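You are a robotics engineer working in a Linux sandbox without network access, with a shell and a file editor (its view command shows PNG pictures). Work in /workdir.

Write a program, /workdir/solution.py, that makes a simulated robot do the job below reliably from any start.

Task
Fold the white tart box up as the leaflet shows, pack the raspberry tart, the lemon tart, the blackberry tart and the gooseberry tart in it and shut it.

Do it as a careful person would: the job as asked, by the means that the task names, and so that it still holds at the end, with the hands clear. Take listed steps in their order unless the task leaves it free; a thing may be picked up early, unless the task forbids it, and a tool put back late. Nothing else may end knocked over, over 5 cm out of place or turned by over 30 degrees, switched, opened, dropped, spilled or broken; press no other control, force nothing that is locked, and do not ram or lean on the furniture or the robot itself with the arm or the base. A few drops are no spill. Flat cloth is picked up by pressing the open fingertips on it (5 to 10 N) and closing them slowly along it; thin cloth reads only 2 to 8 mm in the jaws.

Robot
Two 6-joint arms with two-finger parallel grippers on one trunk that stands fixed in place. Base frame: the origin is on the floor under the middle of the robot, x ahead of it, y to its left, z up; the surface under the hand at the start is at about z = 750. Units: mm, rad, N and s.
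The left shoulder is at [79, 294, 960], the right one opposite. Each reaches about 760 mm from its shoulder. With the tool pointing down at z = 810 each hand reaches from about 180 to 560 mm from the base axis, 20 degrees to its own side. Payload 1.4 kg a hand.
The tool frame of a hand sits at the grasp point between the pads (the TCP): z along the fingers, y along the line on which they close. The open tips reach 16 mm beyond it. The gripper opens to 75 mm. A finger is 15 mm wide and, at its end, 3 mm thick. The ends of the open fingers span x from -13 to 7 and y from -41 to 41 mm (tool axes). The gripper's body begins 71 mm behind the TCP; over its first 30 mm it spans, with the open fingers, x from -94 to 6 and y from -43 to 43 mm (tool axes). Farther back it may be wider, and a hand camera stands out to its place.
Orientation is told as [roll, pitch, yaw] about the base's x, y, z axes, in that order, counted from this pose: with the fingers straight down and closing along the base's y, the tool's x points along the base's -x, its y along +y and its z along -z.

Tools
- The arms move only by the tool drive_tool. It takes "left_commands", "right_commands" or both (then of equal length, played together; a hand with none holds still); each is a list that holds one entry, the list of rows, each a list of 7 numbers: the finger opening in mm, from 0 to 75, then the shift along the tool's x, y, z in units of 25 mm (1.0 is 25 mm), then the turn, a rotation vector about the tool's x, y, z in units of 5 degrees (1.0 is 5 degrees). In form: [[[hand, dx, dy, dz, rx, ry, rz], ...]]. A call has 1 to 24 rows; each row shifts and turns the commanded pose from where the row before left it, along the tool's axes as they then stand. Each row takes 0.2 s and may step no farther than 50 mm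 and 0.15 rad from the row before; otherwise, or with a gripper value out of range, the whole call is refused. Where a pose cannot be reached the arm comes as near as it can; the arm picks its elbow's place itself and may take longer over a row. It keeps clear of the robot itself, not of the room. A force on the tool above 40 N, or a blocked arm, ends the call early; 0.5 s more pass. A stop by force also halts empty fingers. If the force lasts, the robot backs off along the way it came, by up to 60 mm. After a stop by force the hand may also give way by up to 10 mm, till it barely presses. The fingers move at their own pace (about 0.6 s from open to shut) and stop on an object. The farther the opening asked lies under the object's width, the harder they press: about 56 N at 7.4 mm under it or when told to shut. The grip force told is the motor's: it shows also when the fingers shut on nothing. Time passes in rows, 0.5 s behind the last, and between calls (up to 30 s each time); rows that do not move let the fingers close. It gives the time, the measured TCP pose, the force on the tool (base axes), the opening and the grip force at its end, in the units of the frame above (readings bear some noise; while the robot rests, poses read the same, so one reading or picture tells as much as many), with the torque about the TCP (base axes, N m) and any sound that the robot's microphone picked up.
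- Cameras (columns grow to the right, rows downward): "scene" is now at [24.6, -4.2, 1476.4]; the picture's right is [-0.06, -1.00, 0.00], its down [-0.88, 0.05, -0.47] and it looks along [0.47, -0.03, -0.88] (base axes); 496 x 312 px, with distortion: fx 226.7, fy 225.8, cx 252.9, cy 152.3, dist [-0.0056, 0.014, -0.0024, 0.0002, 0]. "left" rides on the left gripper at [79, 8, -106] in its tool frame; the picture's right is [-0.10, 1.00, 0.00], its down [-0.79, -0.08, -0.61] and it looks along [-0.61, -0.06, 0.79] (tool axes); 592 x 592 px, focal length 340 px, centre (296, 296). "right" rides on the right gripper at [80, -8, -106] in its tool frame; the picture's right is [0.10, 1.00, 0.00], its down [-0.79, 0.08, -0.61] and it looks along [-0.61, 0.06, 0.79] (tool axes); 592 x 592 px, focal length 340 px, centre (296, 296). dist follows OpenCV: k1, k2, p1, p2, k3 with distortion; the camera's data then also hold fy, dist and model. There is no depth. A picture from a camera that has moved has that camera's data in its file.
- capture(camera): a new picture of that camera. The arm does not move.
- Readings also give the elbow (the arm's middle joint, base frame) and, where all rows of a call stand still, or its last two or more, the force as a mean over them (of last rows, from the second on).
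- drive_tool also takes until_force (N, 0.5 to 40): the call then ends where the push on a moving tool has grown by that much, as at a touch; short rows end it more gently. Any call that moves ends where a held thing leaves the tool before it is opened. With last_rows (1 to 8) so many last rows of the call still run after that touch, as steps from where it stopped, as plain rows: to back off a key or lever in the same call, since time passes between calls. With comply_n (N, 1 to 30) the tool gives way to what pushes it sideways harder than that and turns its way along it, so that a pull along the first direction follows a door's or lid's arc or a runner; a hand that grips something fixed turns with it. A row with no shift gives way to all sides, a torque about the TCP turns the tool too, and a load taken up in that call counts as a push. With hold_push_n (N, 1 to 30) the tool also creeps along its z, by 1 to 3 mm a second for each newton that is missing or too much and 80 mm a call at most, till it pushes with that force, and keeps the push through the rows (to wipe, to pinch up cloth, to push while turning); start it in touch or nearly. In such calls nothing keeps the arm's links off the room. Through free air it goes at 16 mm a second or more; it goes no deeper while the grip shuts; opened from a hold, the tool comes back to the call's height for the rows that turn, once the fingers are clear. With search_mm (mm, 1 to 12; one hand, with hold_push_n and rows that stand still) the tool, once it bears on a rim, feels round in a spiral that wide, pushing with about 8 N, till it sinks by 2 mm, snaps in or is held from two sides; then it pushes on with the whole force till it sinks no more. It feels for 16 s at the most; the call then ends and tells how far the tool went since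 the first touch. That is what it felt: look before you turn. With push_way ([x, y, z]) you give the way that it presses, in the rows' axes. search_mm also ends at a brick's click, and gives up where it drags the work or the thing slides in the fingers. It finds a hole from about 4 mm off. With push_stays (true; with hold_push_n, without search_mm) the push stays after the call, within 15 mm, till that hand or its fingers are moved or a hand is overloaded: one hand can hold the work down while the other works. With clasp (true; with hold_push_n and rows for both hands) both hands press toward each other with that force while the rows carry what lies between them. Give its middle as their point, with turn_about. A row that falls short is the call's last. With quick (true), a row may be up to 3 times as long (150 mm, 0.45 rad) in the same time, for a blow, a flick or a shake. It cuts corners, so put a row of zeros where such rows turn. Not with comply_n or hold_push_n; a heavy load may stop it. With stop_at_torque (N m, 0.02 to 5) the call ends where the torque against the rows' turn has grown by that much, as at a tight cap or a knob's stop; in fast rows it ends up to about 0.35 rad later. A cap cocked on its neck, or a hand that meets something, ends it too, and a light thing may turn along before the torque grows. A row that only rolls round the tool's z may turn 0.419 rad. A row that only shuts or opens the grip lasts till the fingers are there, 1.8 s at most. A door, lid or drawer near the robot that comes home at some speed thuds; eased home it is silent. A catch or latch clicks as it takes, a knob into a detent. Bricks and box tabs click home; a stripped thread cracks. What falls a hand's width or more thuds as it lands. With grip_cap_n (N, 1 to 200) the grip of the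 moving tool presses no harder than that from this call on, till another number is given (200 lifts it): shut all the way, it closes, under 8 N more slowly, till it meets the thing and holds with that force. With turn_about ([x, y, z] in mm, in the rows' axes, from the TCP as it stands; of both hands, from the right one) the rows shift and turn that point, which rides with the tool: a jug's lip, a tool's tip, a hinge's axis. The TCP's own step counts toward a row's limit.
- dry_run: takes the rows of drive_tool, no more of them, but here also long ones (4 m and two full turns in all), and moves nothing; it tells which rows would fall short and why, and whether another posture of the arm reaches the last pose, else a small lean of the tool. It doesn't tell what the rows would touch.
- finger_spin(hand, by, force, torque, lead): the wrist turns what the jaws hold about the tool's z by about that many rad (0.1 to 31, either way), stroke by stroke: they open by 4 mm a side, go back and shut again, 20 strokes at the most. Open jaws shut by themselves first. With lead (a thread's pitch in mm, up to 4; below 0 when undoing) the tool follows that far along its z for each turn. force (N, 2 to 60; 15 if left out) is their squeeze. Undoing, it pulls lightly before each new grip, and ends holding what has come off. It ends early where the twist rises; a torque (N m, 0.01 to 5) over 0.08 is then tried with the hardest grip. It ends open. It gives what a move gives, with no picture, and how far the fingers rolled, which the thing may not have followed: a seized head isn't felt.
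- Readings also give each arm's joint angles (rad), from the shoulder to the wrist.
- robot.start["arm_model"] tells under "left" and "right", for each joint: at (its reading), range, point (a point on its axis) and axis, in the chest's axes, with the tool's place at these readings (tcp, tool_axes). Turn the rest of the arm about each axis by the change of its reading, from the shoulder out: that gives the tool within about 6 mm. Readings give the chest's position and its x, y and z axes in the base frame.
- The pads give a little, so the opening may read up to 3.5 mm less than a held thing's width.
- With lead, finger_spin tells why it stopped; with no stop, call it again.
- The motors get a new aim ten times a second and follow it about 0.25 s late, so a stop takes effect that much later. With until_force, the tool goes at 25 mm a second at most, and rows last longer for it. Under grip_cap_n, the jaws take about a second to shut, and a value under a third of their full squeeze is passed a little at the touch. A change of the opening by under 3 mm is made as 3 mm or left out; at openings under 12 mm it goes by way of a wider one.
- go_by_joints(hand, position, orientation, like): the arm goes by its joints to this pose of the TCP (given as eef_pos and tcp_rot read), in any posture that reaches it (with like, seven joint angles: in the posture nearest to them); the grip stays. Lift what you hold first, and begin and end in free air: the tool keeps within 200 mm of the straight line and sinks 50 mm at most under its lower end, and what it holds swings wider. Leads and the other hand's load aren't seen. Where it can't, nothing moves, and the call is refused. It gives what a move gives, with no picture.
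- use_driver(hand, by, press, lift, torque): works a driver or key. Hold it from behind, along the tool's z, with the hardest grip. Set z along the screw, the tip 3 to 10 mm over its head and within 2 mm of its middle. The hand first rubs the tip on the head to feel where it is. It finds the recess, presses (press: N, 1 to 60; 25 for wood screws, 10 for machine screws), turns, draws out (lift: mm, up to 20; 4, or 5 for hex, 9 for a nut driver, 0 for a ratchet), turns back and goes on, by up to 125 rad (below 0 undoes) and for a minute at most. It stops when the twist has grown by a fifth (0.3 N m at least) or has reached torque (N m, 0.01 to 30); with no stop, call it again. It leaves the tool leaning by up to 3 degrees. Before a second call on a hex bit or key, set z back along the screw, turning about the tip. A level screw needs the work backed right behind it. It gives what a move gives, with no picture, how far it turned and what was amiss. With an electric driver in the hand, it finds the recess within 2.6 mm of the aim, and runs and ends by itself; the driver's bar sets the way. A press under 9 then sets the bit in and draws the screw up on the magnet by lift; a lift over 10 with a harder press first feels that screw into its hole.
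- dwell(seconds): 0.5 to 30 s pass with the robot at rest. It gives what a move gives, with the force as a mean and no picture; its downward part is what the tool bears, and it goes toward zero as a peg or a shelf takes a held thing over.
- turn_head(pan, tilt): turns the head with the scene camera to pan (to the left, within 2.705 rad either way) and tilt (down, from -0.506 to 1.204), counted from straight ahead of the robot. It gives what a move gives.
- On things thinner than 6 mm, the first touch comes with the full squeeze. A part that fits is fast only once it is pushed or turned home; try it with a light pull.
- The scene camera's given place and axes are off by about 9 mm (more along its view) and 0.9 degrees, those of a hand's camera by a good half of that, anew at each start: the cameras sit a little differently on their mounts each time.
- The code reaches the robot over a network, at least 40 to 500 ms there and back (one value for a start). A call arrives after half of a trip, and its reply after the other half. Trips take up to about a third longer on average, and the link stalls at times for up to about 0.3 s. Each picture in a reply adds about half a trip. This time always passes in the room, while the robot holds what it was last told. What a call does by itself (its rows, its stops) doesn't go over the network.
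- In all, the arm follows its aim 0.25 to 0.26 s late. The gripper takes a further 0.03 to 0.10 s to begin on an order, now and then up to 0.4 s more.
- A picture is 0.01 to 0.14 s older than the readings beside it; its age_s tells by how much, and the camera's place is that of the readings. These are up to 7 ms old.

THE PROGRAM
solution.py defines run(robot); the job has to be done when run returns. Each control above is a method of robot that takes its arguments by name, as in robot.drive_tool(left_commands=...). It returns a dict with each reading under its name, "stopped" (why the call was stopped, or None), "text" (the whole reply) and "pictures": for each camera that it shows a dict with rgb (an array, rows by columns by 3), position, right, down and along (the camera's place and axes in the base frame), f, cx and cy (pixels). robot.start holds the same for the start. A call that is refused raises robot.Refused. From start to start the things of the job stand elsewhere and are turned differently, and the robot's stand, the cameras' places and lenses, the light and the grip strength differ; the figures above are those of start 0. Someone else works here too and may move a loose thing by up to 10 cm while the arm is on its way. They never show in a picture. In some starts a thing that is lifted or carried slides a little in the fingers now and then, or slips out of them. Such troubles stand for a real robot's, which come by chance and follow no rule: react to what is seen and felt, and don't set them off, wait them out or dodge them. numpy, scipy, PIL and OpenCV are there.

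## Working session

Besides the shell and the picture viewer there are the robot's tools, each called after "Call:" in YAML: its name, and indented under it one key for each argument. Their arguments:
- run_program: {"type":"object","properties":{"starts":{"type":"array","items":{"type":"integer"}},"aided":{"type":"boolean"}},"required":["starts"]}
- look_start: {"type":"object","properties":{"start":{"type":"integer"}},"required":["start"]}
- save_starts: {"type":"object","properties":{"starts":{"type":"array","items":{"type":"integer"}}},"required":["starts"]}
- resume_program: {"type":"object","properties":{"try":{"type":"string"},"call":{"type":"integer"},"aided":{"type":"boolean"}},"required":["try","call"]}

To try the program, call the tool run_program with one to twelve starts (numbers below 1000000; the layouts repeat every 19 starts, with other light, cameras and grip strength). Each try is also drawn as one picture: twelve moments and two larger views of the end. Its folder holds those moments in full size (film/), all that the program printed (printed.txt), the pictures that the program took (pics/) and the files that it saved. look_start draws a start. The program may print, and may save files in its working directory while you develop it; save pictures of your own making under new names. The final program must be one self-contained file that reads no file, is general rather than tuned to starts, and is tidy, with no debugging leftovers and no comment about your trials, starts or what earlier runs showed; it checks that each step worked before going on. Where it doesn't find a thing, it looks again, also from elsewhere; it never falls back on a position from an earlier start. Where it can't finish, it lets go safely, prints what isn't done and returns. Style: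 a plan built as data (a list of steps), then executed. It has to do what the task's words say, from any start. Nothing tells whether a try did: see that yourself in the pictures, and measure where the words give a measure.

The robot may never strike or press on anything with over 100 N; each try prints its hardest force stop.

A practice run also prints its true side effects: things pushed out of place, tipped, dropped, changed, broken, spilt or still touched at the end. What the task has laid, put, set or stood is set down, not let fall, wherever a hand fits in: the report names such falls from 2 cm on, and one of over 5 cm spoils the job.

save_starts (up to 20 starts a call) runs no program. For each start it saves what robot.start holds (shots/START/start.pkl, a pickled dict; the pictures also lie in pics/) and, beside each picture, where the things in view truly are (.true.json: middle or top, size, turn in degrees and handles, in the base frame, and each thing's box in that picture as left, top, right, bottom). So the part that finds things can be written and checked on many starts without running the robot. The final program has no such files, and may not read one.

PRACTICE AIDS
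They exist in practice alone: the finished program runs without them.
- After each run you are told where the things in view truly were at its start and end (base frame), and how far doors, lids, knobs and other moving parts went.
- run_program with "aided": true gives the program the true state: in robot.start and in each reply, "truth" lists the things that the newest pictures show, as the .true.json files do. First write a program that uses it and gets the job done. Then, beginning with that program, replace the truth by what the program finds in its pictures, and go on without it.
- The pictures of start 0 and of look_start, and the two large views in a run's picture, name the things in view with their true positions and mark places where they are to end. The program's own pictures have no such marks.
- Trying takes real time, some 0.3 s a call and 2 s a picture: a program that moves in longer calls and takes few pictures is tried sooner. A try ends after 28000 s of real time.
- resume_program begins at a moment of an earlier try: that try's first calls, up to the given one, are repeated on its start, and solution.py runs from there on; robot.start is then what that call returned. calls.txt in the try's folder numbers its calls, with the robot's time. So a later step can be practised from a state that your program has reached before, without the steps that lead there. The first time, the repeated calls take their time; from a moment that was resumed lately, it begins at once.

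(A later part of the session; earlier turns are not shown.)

```bash
cd /workdir && wc -l fin/*
```

```text
   244 fin/1_chain.py
   137 fin/2_card.py
   333 fin/3_vision.py
   144 fin/4_room.py
   126 fin/5_arm.py
   323 fin/6_rig.py
   219 fin/7_holds.py
   872 fin/8_steps.py
    79 fin/9_plan.py
  2477 total
```

```bash
cd /workdir && cat fin/7_holds.py
```

```text
# ---------------------------------------------------------------- holding and placing the box

GRIP_DEPTH = 27
ON_TABLE = np.array([(x, y, 0) for x, y in oblong(-90, 90, -120, 120)])
BASE = np.array([(x, y, 0) for x, y in oblong(-75, 75, -90, 70)])


class Grip:
    """A hold on a panel's faces: where along its crease, how far from it, the fingers' lean and which way round."""

    def __init__(self, name, along, depth, lean, flip):
        panel = PANELS[name]
        self.name, self.along, self.depth, self.lean, self.flip = name, along, depth, lean, flip
        self.tip = panel.hinge + panel.axis * along + panel.out * depth
        ahead, across = -panel.out * cos(lean) - panel.axis * sin(lean), EZ * flip
        self.rotation = np.c_[np.cross(across, ahead), across, ahead]

    def on(self, shape, width=0, press=0):
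        return Pose(shape.point(self.name, self.tip), shape.places[self.name][0] @ self.rotation, width, -press * EZ)

    def around(self, shape, held, width):
        """Open jaws that stand as for the shape held, but with the panel as it is between them."""
        panel = PANELS[self.name]
        middle = self.tip + panel.out * (panel.length - self.depth) / 2
        return self.on(held, width).but(shift=shape.point(self.name, middle) - held.point(self.name, middle))


def grips(name, alongs, leans, depth=GRIP_DEPTH):
    return [Grip(name, along, depth, lean, flip) for along, lean, flip in product(alongs, leans, (1, -1))]


def blend(first, last, share):
    return Shape({name: first[name] + (last[name] - first[name]) * share for name in PANELS})


def lid_laid_flat(shape):
    return shape.but(dict.fromkeys(HINGES, 0))


def grip_options(shape, candidates, stages, width, cost=0.0, hand="right"):
    """Ways to take a panel and lead it through the stages; each has the poses to come, to hold and to leave."""
    name = candidates[0].name
    paths = []
    for grip in candidates:
        around = grip.around(shape, stages[0], width)
        paths.append([around.back(55), around] + [grip.on(stage) for stage in stages] + [grip.on(stages[-1], 34).back(45)])
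    balls = np.array([[pose.balls() for pose in path] for path in paths])
    coming = np.minimum(shape.gap(balls[:, :2]).min(1), shape.gap((balls[:, 0] + 2 * balls[:, 1]) / 3))
    holding = np.min([stage.gap(balls[:, 2 + i], family(name)) for i, stage in enumerate(stages)], 0)
    return [Option(hand, cost + abs(grip.lean) % 90 / 25 + abs(grip.along) / 40 + max(0, 10 - before) + 2 * max(0, 3 - after),
                   path, (grip, stages))
            for grip, path, before, after in zip(candidates, paths, coming, holding) if before > 2 and after > -3]


def choose(rig, options, places=None):
    if not options:
        raise Trouble("there is no room for the hand")
    return options[rig.worth(places or [rig.box], options).min(0).argmax()]


def take(rig, option):
    """Takes hold of a panel, and checks that the card is in the jaws."""
    hand, grip, (hover, around, held), planned = option.hand, option.detail[0], option.poses[:3], rig.shape
    rig.travel(hand, hover)
    seen = rig.expect_box(hand)
    rig.arms[hand].offset = rig.arms[hand].offset - rig.box.rotation @ (grip.on(seen).tip - grip.on(planned).tip)
    rig.go(hand, hover, around, speed=10)
    rig.go(hand, around.but(width=20), around.but(width=20), around.toward(held, 0.3).but(width=14),
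           around.toward(held, 0.6).but(width=0), held, speed=8, rest=4, cap=200)
    for squeeze in (45, 34):
        if rig.reply[hand + "_gripper_force"] < 30:
            rig.go(hand, held, rest=3, cap=squeeze)
    if not 1.0 < rig.width(hand) < 6.0:
        raise Trouble(f"the {grip.name} is not in the jaws")
    rig.arms[hand].holding = True


def leave(rig, hand, pose, width=40):
    rig.go(hand, pose, speed=15)
    rig.arms[hand].holding = False
    rig.go(hand, pose.but(width=14), pose.but(width=width), pose.but(width=width), pose.but(width=width).back(55), speed=15)


def lead(rig, hand, grip, first, last, step, press=0):
    """Turns the panel in the jaws from one shape of the card to another."""
    count = int(abs(last[grip.name] - first[grip.name]) / step) + 2
    rig.go(hand, *(grip.on(blend(first, last, share), press=press) for share in np.linspace(0, 1, count)), speed=15)


def between(first, last, share):
    return Frame(*(first.values + (last.values - first.values) * share))


def carry(rig, hand, place):
    """Slides the box to a place by the wall that is in the jaws."""
    if place.distance(rig.box) > 1:
        held = rig.goal(hand).but(push=np.zeros(3))
        path = [held.seen_from(rig.box, between(rig.box, place, share)) for share in np.linspace(0.2, 1, 5)]
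        rig.go(hand, *path, speed=12, spin=3, rest=1)
        rig.box = place


def free_space(rig, places, ground):
    """How clear of other things the card lies at each place, and how far these points of it are on the table."""
    points = np.r_[rig.shape.edges()[0][::4], lid_laid_flat(rig.shape).edges()[0][2::4]]
    balls = np.array([np.c_[place.world(points), np.zeros(len(points))] for place in places])
    depth = rig.room.depth[rig.room.cells(np.array([place.world(ground) for place in places]))].min(1)
    return np.min([rig.room.gap(balls) - 8, body_gap(balls), depth], 0)


def best_place(rig, demands, hint, pull=0.02, ground=ON_TABLE):
    """A place for the box at which each list of options has a good one: where it is, or else near the hint."""
    if not all(demands):
        raise Trouble("there is no room for the hand")
    hint = Frame(*hint)
    places = [Frame(*(hint.values + change))
              for change in product(spread_of(120, 15), spread_of(175, 25), spread_of(40, 8))]
    space = free_space(rig, places, ground)
    losses = pull * np.array([place.distance(hint) for place in places]) + np.interp(space, (-100, 0, 12), (336, 12, 0))

    def worth(place):
        worths = [rig.worth([place], options).max() for options in demands]
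        return min(worths) + 0.1 * (np.mean(worths) - min(worths))

    def scraping(place):
        on_the_way = free_space(rig, [between(rig.box, place, share) for share in np.linspace(0, 1, 9)], ground)
        return 3 * max(0, min(on_the_way[0], on_the_way[-1], 6) - on_the_way.min())

    bound = min(AT_EASE - min(option.cost for option in options) for options in demands)
    off_table = max(0, -rig.room.depth[rig.room.cells(rig.box.world(ground))].min())
    best, top = rig.box, worth(rig.box) - pull * rig.box.distance(hint) - 3 * off_table + 5
    for i in np.argsort(losses)[:1500]:
        if bound - losses[i] <= top:
            break
        if (score := worth(places[i]) - losses[i]) > top and (score := score - scraping(places[i])) > top:
            best, top = places[i], score
    return best


def side_options(rig, sides, leans=range(-40, 41, 20)):
    """Ways to take the box by a side wall that stands."""
    depth, options = GRIP_DEPTH + 8 * bool(rig.packed), []
    for side in sides:
        if rig.shape[side] > 30:
            options += grip_options(rig.shape, grips(side, (-45, -20, 0, 20, 45), leans, depth),
                                    [rig.shape.but({side: 90})], 56, abs(rig.shape[side] - 90) / 10)
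    return options


def let_side_go(rig, hand, grip):
    """Opens the jaws on a side wall while they follow it to where it springs."""
    if rig.shape[grip.name] > 70:
        rig.shape = rig.shape.but({grip.name: 88})
        return leave(rig, hand, grip.on(rig.shape))
    rig.arms[hand].holding = False
    held, around = rig.goal(hand), grip.around(rig.shape, rig.shape.but({grip.name: 90}), 50)
    rig.go(hand, *(held.toward(around, share).but(width=width) for share, width in ((0.3, 0), (0.6, 6), (0.9, 10), (1, 14))),
           around, around, around.back(45), speed=15)


def bring(rig, place):
    """Moves the box to a place, with a new hold on the way if need be."""
    for _ in range(3):
        if place.distance(rig.box) < 20:
            return
        options = side_options(rig, SIDES)
        options += [option._replace(hand="left", cost=option.cost + 6) for option in options]
        for share in (1, 0.65, 0.35):
            goal = between(rig.box, place, share)
            option = choose(rig, options, [rig.box, goal])
            if rig.comfort([rig.box, goal], [option]).min() > 4:
                break
        rig.park(OTHER[option.hand])
        take(rig, option)
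        carry(rig, option.hand, goal)
        let_side_go(rig, option.hand, option.detail[0])
        rig.inspect({})


def arrange(rig, demands, hint, pull=0.02, ground=ON_TABLE):
    bring(rig, best_place(rig, demands, hint, pull, ground))


def take_side_to(rig, options, hint, pull=0.02):
    """Takes a side wall and slides the box by it to where the option goes well; gives that option."""
    place = best_place(rig, [options], hint, pull)
    there = rig.worth([place], options)[0]
    here = rig.worth([rig.box], [option._replace(poses=option.poses[:3]) for option in options])[0]
    if np.minimum(here, there).max() < min(there.max() - 4, 8):
        bring(rig, place)
        here = rig.worth([rig.box], [option._replace(poses=option.poses[:3]) for option in options])[0]
    option = options[np.minimum(here, there).argmax()]
    rig.park(OTHER[option.hand])
    take(rig, option)
    carry(rig, option.hand, place)
    return option


def beside(rig, options, busy, part=slice(None), place=None):
    """The options, burdened by how near they come to the other arm while that goes through the option busy."""
    theirs = rig.arm_balls(busy, place).reshape(-1, 4)
    return [option._replace(cost=option.cost + max(0, 45 - gap_between(rig.arm_balls(option, place)[part], theirs).min()))
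            for option in options]


def pin(rig, option, force):
    """Holds the card down with the finger tips."""
    hover, spot = option.poses
    if np.linalg.norm(rig.goal(option.hand).tip - spot.tip) > 12 or not rig.goal(option.hand).push.any():
        unpin(rig, option.hand)
        rig.travel(option.hand, hover)
        rig.go(option.hand, spot.but(shift=15 * EZ), speed=15)
        rig.go(option.hand, spot, spot.but(push=-force * EZ), speed=6, rest=1)


def unpin(rig, hand, lift=45):
    if rig.goal(hand).push.any():
        pose = rig.goal(hand).but(push=np.zeros(3))
        rig.go(hand, pose, pose.but(shift=lift * EZ), speed=12)
```

```bash
cd /workdir && sed -n 560,872p fin/8_steps.py; cat fin/9_plan.py
```

```text
        raise Trouble(f"the {name} tart is out of reach")
    options = []
    for i in np.argsort(-rig.worth([rig.box], places)[0])[:12]:
        place = places[i]
        alike = sorted((pick for pick in picks if (pick.hand, pick.detail) == (place.hand, place.detail)),
                       key=lambda pick: pick.cost)[:8]
        for pick in alike:
            way = route(pick.poses[1], place.poses[1])
            turning = np.linalg.norm(rotvec(way[0].rotation.T @ way[-1].rotation))
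            gap = rig.shape.gap(np.array([pose.but(width=55).balls() for pose in way])).min()
            options.append(Option(place.hand, place.cost + pick.cost - alike[0].cost + turning + 2 * max(0, 12 - gap),
                                  way + place.poses[1:], (pick.poses[1], place.poses[1])))
    return options[rig.worth([rig.box], options, -20)[0].argmax()]


def spot_tarts(rig, hand, near):
    """The tarts that a hand's camera sees about this point, in the box frame as that hand has it."""
    view, offset = rig.view(hand), rig.arms[hand].offset
    discs = [disc._replace(middle=disc.middle + offset)
             for disc in find_discs(view, rig.box.world(near) - offset, 130, TABLE + RIM - offset[2], 0.35)]
    return {name: rig.box.local(middle) for name, middle in name_tarts(discs, rig.all_tarts()).items()}


def follow_tart(rig, hand, name):
    """Looks at a tart from above; says how far it is from where it was thought to be."""
    middle = rig.box.local(rig.tarts[name])
    seen = spot_tarts(rig, hand, middle).get(name)
    if seen is None:
        raise Trouble(f"the {name} tart is not where it should be")
    rig.tarts[name] = rig.box.world(seen)
    if np.abs(seen[:2] - SLOTS[name]).max() < 16:
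        rig.packed[name] = seen
    return (seen - middle) * [1, 1, 0]


def holds_tart(rig, hand):
    return rig.width(hand) < 55 and (rig.width(hand) > TART_JAWS + 1.5 or rig.reply[hand + "_gripper_force"] > 1)


def make_ready(rig):
    """Slides the box to where the tarts can be set in and, if one place serves for both, the lid be shut."""
    find_tarts(rig, rig.survey())
    demands = [place_options(rig, name, pick_options(rig, name)) for name in FILLINGS if name not in rig.packed]
    demands = [options for options in demands if options]
    place = best_place(rig, demands + lid_demands(rig), SHUTTING_PLACE, 0.03, BASE)
    if min(rig.worth([place], options).max() for options in demands) < 5:
        place = best_place(rig, demands, SHUTTING_PLACE, 0.02, BASE)
    bring(rig, place)


def pack(rig, name):
    """Takes a tart gently by its rim and sets it in its place in the box."""
    rig.tarts[name] = rig.all_tarts()[name]
    rig.packed.pop(name, None)
    find_tarts(rig, rig.survey())
    rig.inspect({})
    hand, _, _, (pick, place) = best_route(rig, name)
    rig.park(OTHER[hand])
    rig.travel(hand, pick.but(shift=(OVER_WALL + 15) * EZ))
    for height, most in ((50, 25), (24, 12)):
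        shift = follow_tart(rig, hand, name)
        if name in rig.packed:
            return
        if np.linalg.norm(shift) > most:
            raise Trouble(f"the {name} tart has moved")
        pick = pick.but(shift=shift)
        rig.go(hand, pick.but(shift=height * EZ), speed=10, rest=1)
    rig.settle(hand, within=3)
    rig.go(hand, pick, speed=6, rest=1)
    rig.go(hand, pick.but(width=pick.width - 6), rest=1, cap=TART_GRIP)
    rig.go(hand, pick.but(width=TART_JAWS), rest=14)
    if not holds_tart(rig, hand):
        raise Trouble(f"the {name} tart is not in the jaws")
    carry_tart(rig, hand, name, pick, place)
    follow_tart(rig, hand, name)
    if name not in rig.packed:
        raise Trouble(f"the {name} tart is not in its place")


def carry_tart(rig, hand, name, pick, place):
    """Takes the tart in the jaws to the box; if that goes wrong while it is still held, it is put back."""
    arm, way, box = rig.arms[hand], route(pick, place), rig.box
    arm.holding = True
    try:
        rig.go(hand, way[0], speed=7)
        rig.go(hand, *way, speed=16, spin=5, rest=1)
        if not rig.glance(hand):
            lookout = choose(rig, [Option(hand, -rise / 3, [pose.but(shift=rise * EZ)])
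                                   for pose in way[:-4:-1] for rise in (20, 55)]).poses[0]
            rig.go(hand, lookout, speed=12, rest=1)
            rig.sight(hand, 110, 25)
            rig.go(hand, lookout, way[-1], speed=12)
        set_down(rig, hand, place)
    except Trouble:
        rig.pause(2)
        if arm.holding and holds_tart(rig, hand):
            way = [pose.seen_from(rig.box, box) for pose in way]
            reached = np.argmin([np.linalg.norm(pose.tip - rig.goal(hand).tip) for pose in way])
            rig.go(hand, *way[reached::-1], speed=16, spin=5)
            set_down(rig, hand, pick.seen_from(rig.box, box))
        raise
    finally:
        rig.tarts[name] = rig.box.world(np.r_[rig.goal(hand).tip[:2], RIM])


def set_down(rig, hand, pose):
    """Lowers the tart in the jaws to this pose, lets it go and rises."""
    held = pose.but(width=TART_JAWS)
    rig.go(hand, held.but(shift=(rig.goal(hand).tip[2] - pose.tip[2]) * EZ), held.but(shift=30 * EZ), speed=8, rest=1)
    rig.settle(hand, within=4)
    rig.go(hand, held.but(shift=8 * EZ), speed=6)
    rig.arms[hand].holding = False
    rig.go(hand, held, speed=3, rest=2)
    rig.go(hand, pose.but(width=62), rest=8)
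    rig.go(hand, pose.but(width=62, shift=(OVER_WALL + 15) * EZ), speed=10, rest=1, cap=200)


def check_tarts(rig):
    """Looks into the box once more; a tart that is not seen in its place is seen to."""
    rig.inspect({})
    lookouts = [Option(hand, lean / 10, [at_tart(np.zeros(2), yaw, lean, 75).but(shift=130 * EZ)])
                for hand, yaw, lean in product(HANDS, range(0, 360, 30), TART_LEANS)]
    hand, _, (pose,), _ = choose(rig, [option for option in lookouts if rig.shape.gap(option.poses[0].balls()) > 25])
    rig.park(OTHER[hand])
    rig.travel(hand, pose)
    seen = spot_tarts(rig, hand, np.zeros(3))
    for name in FILLINGS:
        if name not in seen or np.abs(seen[name][:2] - SLOTS[name]).max() > 20:
            pack(rig, name)


# ---------------------------------------------------------------- the lid


def slanted(slope, sideways, yaw):
    """A hand whose fingers point down and by slope toward the box's front."""
    return about(EX, slope) @ about(EY, -sideways) @ attitude(yaw)


def lid_options(rig):
    """Ways for a finger tip to raise the lid from behind and bring it over until the wings are between the sides."""
    wall, lid = rig.shape["back wall"], max(rig.shape["lid"], 0)
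    rows = [(wall - 8, 0, 152, 0), (wall + 10, 3, 160, 0.1), (65, 8, 160, 0.3), (90, 12, 152, 0.5), (91, 30, 135, 0.6),
            (91, 48, 115, 0.7), (91, 62, 106, 0.8)]
    stages = [rig.shape.but({"back wall": np.clip(back, wall - 8, 91), "lid": max(over, lid)}) for back, over, _, _ in rows]
    options = []
    for yaw, first, middle, sideways in product(range(0, 360, 45), (60, 70), (30, 45), (0, 25, 40)):
        slopes = np.interp([row[3] for row in rows], (0, 0.5, 1), (first, middle, 30))
        poses = [Pose(stage.point("lid", (-25 * row[3], PANELS["lid"].hinge[1] - row[2], -2)), slanted(slope, sideways, yaw))
                 for stage, row, slope in zip(stages, rows, slopes)]
        gap = min(stage.gap(pose.but(shift=-4 * stage.places["lid"][0][:, 2]).balls()) for stage, pose in zip(stages, poses))
        if gap > -4:
            options.append(Option("right", (70 - first + 45 - middle) / 10, [poses[0].back(50)] + poses))
    return options


def stop_options(rig, hand, spot, slopes, way_in, lids):
    """Ways to stand two finger tips against a wall from outside, clear of the lid at these angles."""
    options, stages = [], [rig.shape.but({"back wall": 90, "lid": lid, "flap": 55}) for lid in lids]
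    for slope, yaw in product(slopes, (90, 270)):
        pose = Pose(spot, slanted(slope, 0, yaw), 50)
        gap = min(stage.gap(pose.balls()[8:]) for stage in stages)
        if gap > 8:
            options.append(Option(hand, max(0, 20 - gap) / 2, [pose.but(shift=shift) for shift in way_in] + [pose]))
    return options


def tuck_options(rig):
    """Ways for one finger to hold the lid down while the other folds the flap until that lies flat on it, and leads it in.

    Each row has the lid's rise, the hand's roll against the lid, how far the front finger is past the crease, and its push.
    """
    rows = ((23, 23, 42, 0), (23, 23, 21, 0), (23, 28, 11, 2), (23, 29, -1, 3), (23, 23, -6, 4), (23, 18, -6, 6),
            (16, 18, -6, 6), (9, 17, -5, 6), (7, 10, 6, 2), (4, 2, 18, 0), (-1, -5, 24, 0))
    options = []
    for sideways, yaw in product((-30, -15, 0, 15, 30), (0, 180)):
        poses = []
        for rise, roll, past, push in rows:
            lid = with_lid(rig.shape, 88, 92 - rise)
            middle = lid.point("lid", (0, PANELS["flap"].hinge[1] - past + 37 * cos(roll), 37 * sin(roll)))
            poses.append(Pose(middle, slanted(rise - roll, sideways, yaw), 74, push * lid.places["lid"][0][:, 1]))
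        options.append(Option("left", abs(sideways) / 4, [poses[0].but(shift=40 * EZ), *poses, poses[-1].but(shift=50 * EZ)]))
    return options


def lid_demands(rig):
    return [lid_options(rig), tuck_options(rig),
            stop_options(rig, "left", (0, 96, 34), (-57, -54, -45, -38), [(0, 15, 30), (0, 8, 0)], (48, 55, 62)),
            stop_options(rig, "right", (0, -97, 40), (25, 35, 45), [(0, -35, 30), (0, -28, 0)], (78,))]


def with_lid(shape, *angles):
    return shape.but(dict(zip((*HINGES, "flap"), angles)))


def see_lid(rig):
    """Finds how the lid stands: roughly with the head's camera, then from nearby. No tart shows through a lid."""
    def doubt_lid():
        back, lid = (rig.shape[hinge] for hinge in HINGES)
        rig.other_shapes = [with_lid(rig.shape, min(back + more, 90), min(lid + more, 92)) for more in (-12, 12)]

    def merit(fit):
        lid = view.silhouette(fit.box, fit.shape, fit.pose, ["lid"])
        return fit.support() + 0.4 * fit.covering(fit.shape) - 5 * (fillings & lid).sum()

    doubt_lid()
    rig.park(*HANDS)
    view, loose = rig.view("scene"), min(rig.shape["flap"], 58)
    fillings = opened(view.tone < -0.5, 4)
    untucked = [*product((31, 45), (0, 17, 34, 51, 68)), (68, 45), (86, 45), (86, 68)]
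    guesses = [with_lid(rig.shape, *angles, loose) for angles in untucked]
    guesses += [with_lid(rig.shape, 87, 83, 100), with_lid(rig.shape, 88, 92, 92)]
    box = max((align(view, rig.box, guess, 130, 25) for guess in guesses), key=merit).box
    fit = max((Fit(view, box, guess, [8, 8, 3], dict.fromkeys(HINGES, 5.0)).refine(20, 14, 9, 6, 4, 3) for guess in guesses),
              key=merit)
    rig.box, rig.shape = fit.box, fit.shape
    for name in WINGS if is_tucked(fit.shape) else ():
        inside, outside = (fit.shape.but({name: angle}) for angle in (95, 0))
        rig.shape = rig.shape.but({name: 0 if fit.covering(outside) > fit.covering(inside) + 120 else 95})
    doubt_lid()
    rig.inspect({name: (rig.shape[name] - 16, min(rig.shape[name] + 16, 96)) for name in HINGES})
    rig.other_shapes = []


def lower_lid(rig):
    """Brings the lid over with one hand while the other keeps the box from sliding, and guides the flap in."""
    lids, tucks, fronts, backs = demands = lid_demands(rig)
    if min(rig.worth([rig.box], options).max() for options in demands) < 5:
        arrange(rig, demands, SHUTTING_PLACE, 0.06, BASE)
    tuck = choose(rig, tucks)
    lid = choose(rig, beside(rig, lids, tuck._replace(poses=tuck.poses[:2]), slice(-1, None)))
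    front, back = choose(rig, beside(rig, fronts, lid)), choose(rig, beside(rig, backs, tuck))
    rig.park("right")
    rig.travel("left", front.poses[0])
    rig.go("left", *front.poses, speed=6, rest=1)
    if rig.lag("left") > 12:
        raise Trouble("the front wall is not where it should be")
    rig.travel("right", lid.poses[0])
    try:
        raise_lid(rig, lid.poses)
        rig.go("left", front.poses[-1].but(shift=(0, 45, 20)))
        rig.travel("left", tuck.poses[0], -1)
        rig.go("left", tuck.poses[1], speed=6, rest=2)
        if rig.lag("left") > 14:
            rig.go("left", tuck.poses[0].but(shift=(0, 50, 0)), speed=12)
            raise Trouble("the lid is not where it should be")
    except Trouble:
        reached = np.argmin([np.linalg.norm(pose.tip - rig.goal("right").tip) for pose in lid.poses])
        rig.go("right", *lid.poses[reached::-1], speed=12, spin=5)
        rig.shape = with_lid(rig.shape, 43, 25)
        raise
    rig.shape = with_lid(rig.shape, 88, 69)
    rig.go("right", lid.poses[-1].but(shift=(0, -30, 30)))
    rig.travel("right", back.poses[0], -1)
    rig.go("right", *back.poses[1:], speed=8)
    *folding, flat = tuck.poses[2:7]
    rig.go("left", *folding, flat, flat.but(shift=-12 * EY), speed=3, spin=3, rest=3)
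    felt = (rig.where("left").tip - flat.tip) * EY
    rig.go("left", *(pose.but(shift=felt) for pose in tuck.poses[6:-1]), speed=3, spin=3, rest=8)
    rig.go("right", *back.poses[::-1], speed=8)
    rig.go("left", tuck.poses[-1].but(shift=felt), speed=6)
    rig.shape = with_lid(rig.shape, 88, 92, 92)


def raise_lid(rig, poses):
    """Pushes the lid up and over with the right hand, and feels whether a wing catches."""
    for part in (poses[1:-3], *([pose] for pose in poses[-3:])):
        rig.go("right", *part, speed=8, spin=4, rest=2)
        if rig.lag("right") > 13:
            raise Trouble("a wing has caught on the box")
    rig.shape = with_lid(rig.shape, 90, max(62, rig.shape["lid"]))


def press_lid(rig):
    """Presses the lid down level with a finger tip."""
    spots = [Pose((0, 58, 51), slanted(slope, sideways, yaw))
             for slope, sideways, yaw in product((0, -20), (0, 20, 40), range(0, 360, 45))]
    hand, _, (above, level), _ = choose(rig, [Option(hand, 30 * (1 + spot.rotation[2, 2]), [spot.but(shift=60 * EZ), spot])
                                              for spot in spots for hand in HANDS])
    rig.park(OTHER[hand])
    rig.travel(hand, above)
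    rig.go(hand, level, speed=5, rest=2)
    rig.go(hand, level.but(push=-4 * EZ), rest=12)
    rig.go(hand, level.but(shift=14 * EZ), speed=5)
    rig.go(hand, above)
    rig.shape = with_lid(rig.shape, 88, 92, 92)


def is_tucked(shape):
    return shape["flap"] >= 80 and shape["back wall"] + shape["lid"] > 150


def mend_wings(rig):
    """Bends a wing again that has given way."""
    rig.inspect(dict.fromkeys(WINGS, (0, 116)))
    for name in WINGS:
        if rig.shape[name] < 85:
            bend_wing(rig, name)


def shut_lid(rig):
    """Shuts the lid from wherever it stands, and looks whether it has stayed shut."""
    if rig.attempt in (1, 3) and sum(rig.shape[hinge] for hinge in HINGES) < 95:
        mend_wings(rig)
    for action in (lower_lid, press_lid)[is_tucked(rig.shape):]:
        action(rig)
        see_lid(rig)
        if not is_tucked(rig.shape):
            raise Trouble("the flap is not inside the front wall")
    if min(rig.shape[name] for name in WINGS) < 45:
        raise Trouble("a wing has stayed outside")
    if sum(rig.shape[hinge] for hinge in HINGES) < 177 - rig.attempt:
        raise Trouble("the lid does not lie level")
# ---------------------------------------------------------------- the plan

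# wanted: the least angles that creases must keep for the step to count; moved: the creases that it may leave anywhere;
# look: how to see what a failed attempt has left, if the usual way does not serve.
Step = namedtuple("Step", "name action arguments wanted moved look", defaults=[(), {}, (), None])
EARS = ("far front ear", "far back ear", "near back ear", "near front ear")
PLAN = [
    Step("find the blank and the tarts", find_things),
    Step("learn the arms' errors", calibrate),
    Step("stand one side up", stand_sides, (1,), moved=SIDES),
    Step("stand the other side up", stand_sides, (2,), moved=SIDES),
    Step("turn the four ears in", fold_ears, (EARS,), dict.fromkeys(EARS, 60)),
    Step("raise the front wall", tip_box, ("front wall", 78, 96, 35, (390, -275, 5)), {"front wall": 24}),
    Step("lock the inner wall", hem, moved=("front wall", "wall top", "inner wall")),
    Step("raise the back wall", raise_back_wall, (), {"back wall": 18}),
    Step("start the near wing", bend_wing, ("near wing",), {"near wing": 48}),
    *(Step(f"bend the {name}", bend_wing, (name,), {name: 72}) for name in WINGS[::-1]),
    *(Step(f"press the {name} in", press_wing, (name,), {name: 92}, HINGES) for name in WINGS),
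    Step("fold the flap in", fold_flap, ("flap", 96, SHUTTING_PLACE), {"flap": 44}),
    Step("set the box ready", make_ready),
    *(Step(f"pack the {name} tart", pack, (name,)) for name in FILLINGS),
    Step("see that all four are in", check_tarts),
    Step("shut the lid", shut_lid, look=see_lid),
]


def let_go(rig):
    """Opens the hands where they are and draws them back into free air."""
    for hand, arm in rig.arms.items():
        arm.holding = False
        if not rig.is_parked(hand):
            with suppress(Trouble):
                pose = rig.where(hand)
                wide = pose.but(width=min(max(pose.width + 14, 60), 75))
                rig.go(hand, pose.but(width=pose.width + 14), wide, rest=3, cap=200)
                rig.go(hand, wide.back(45), wide.back(45).but(shift=25 * EZ), speed=10)


def recover(rig, step):
    """Lets go and looks how things stand; says whether that has become clear."""
    let_go(rig)
    names = [name for name in (*step.wanted, *step.moved) if name not in SIDES + EARS or rig.shape[name] < 77]
    unsure = {name: (-22 if name in EARS else 0, step.wanted.get(name, 74) + 28) for name in names}
    with suppress(Trouble):
        if step.look:
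            step.look(rig)
        elif rig.tints:
            rig.survey(unsure)
            rig.inspect(unsure, 20, 6)
        return True
    return False


def carry_out(rig, step):
    """Tries a step until it is seen to have worked; says whether it has."""
    for attempt in range(5):
        rig.attempt = attempt
        try:
            step.action(rig, *step.arguments)
        except Trouble as trouble:
            print(f"{step.name}: {trouble}")
            if not (recover(rig, step) and step.wanted):
                continue
        if all(rig.shape[name] >= least - 2 * attempt for name, least in step.wanted.items()):
            return True
    return False


def run(robot):
    rig = Rig(robot)
    for i, step in enumerate(PLAN):
        if not carry_out(rig, step):
            let_go(rig)
            print("Not done:", "; ".join(rest.name for rest in PLAN[i:]))
            break
    else:
        print("The box is folded, packed and shut.")
    with suppress(Trouble):
        rig.park(*HANDS)
```

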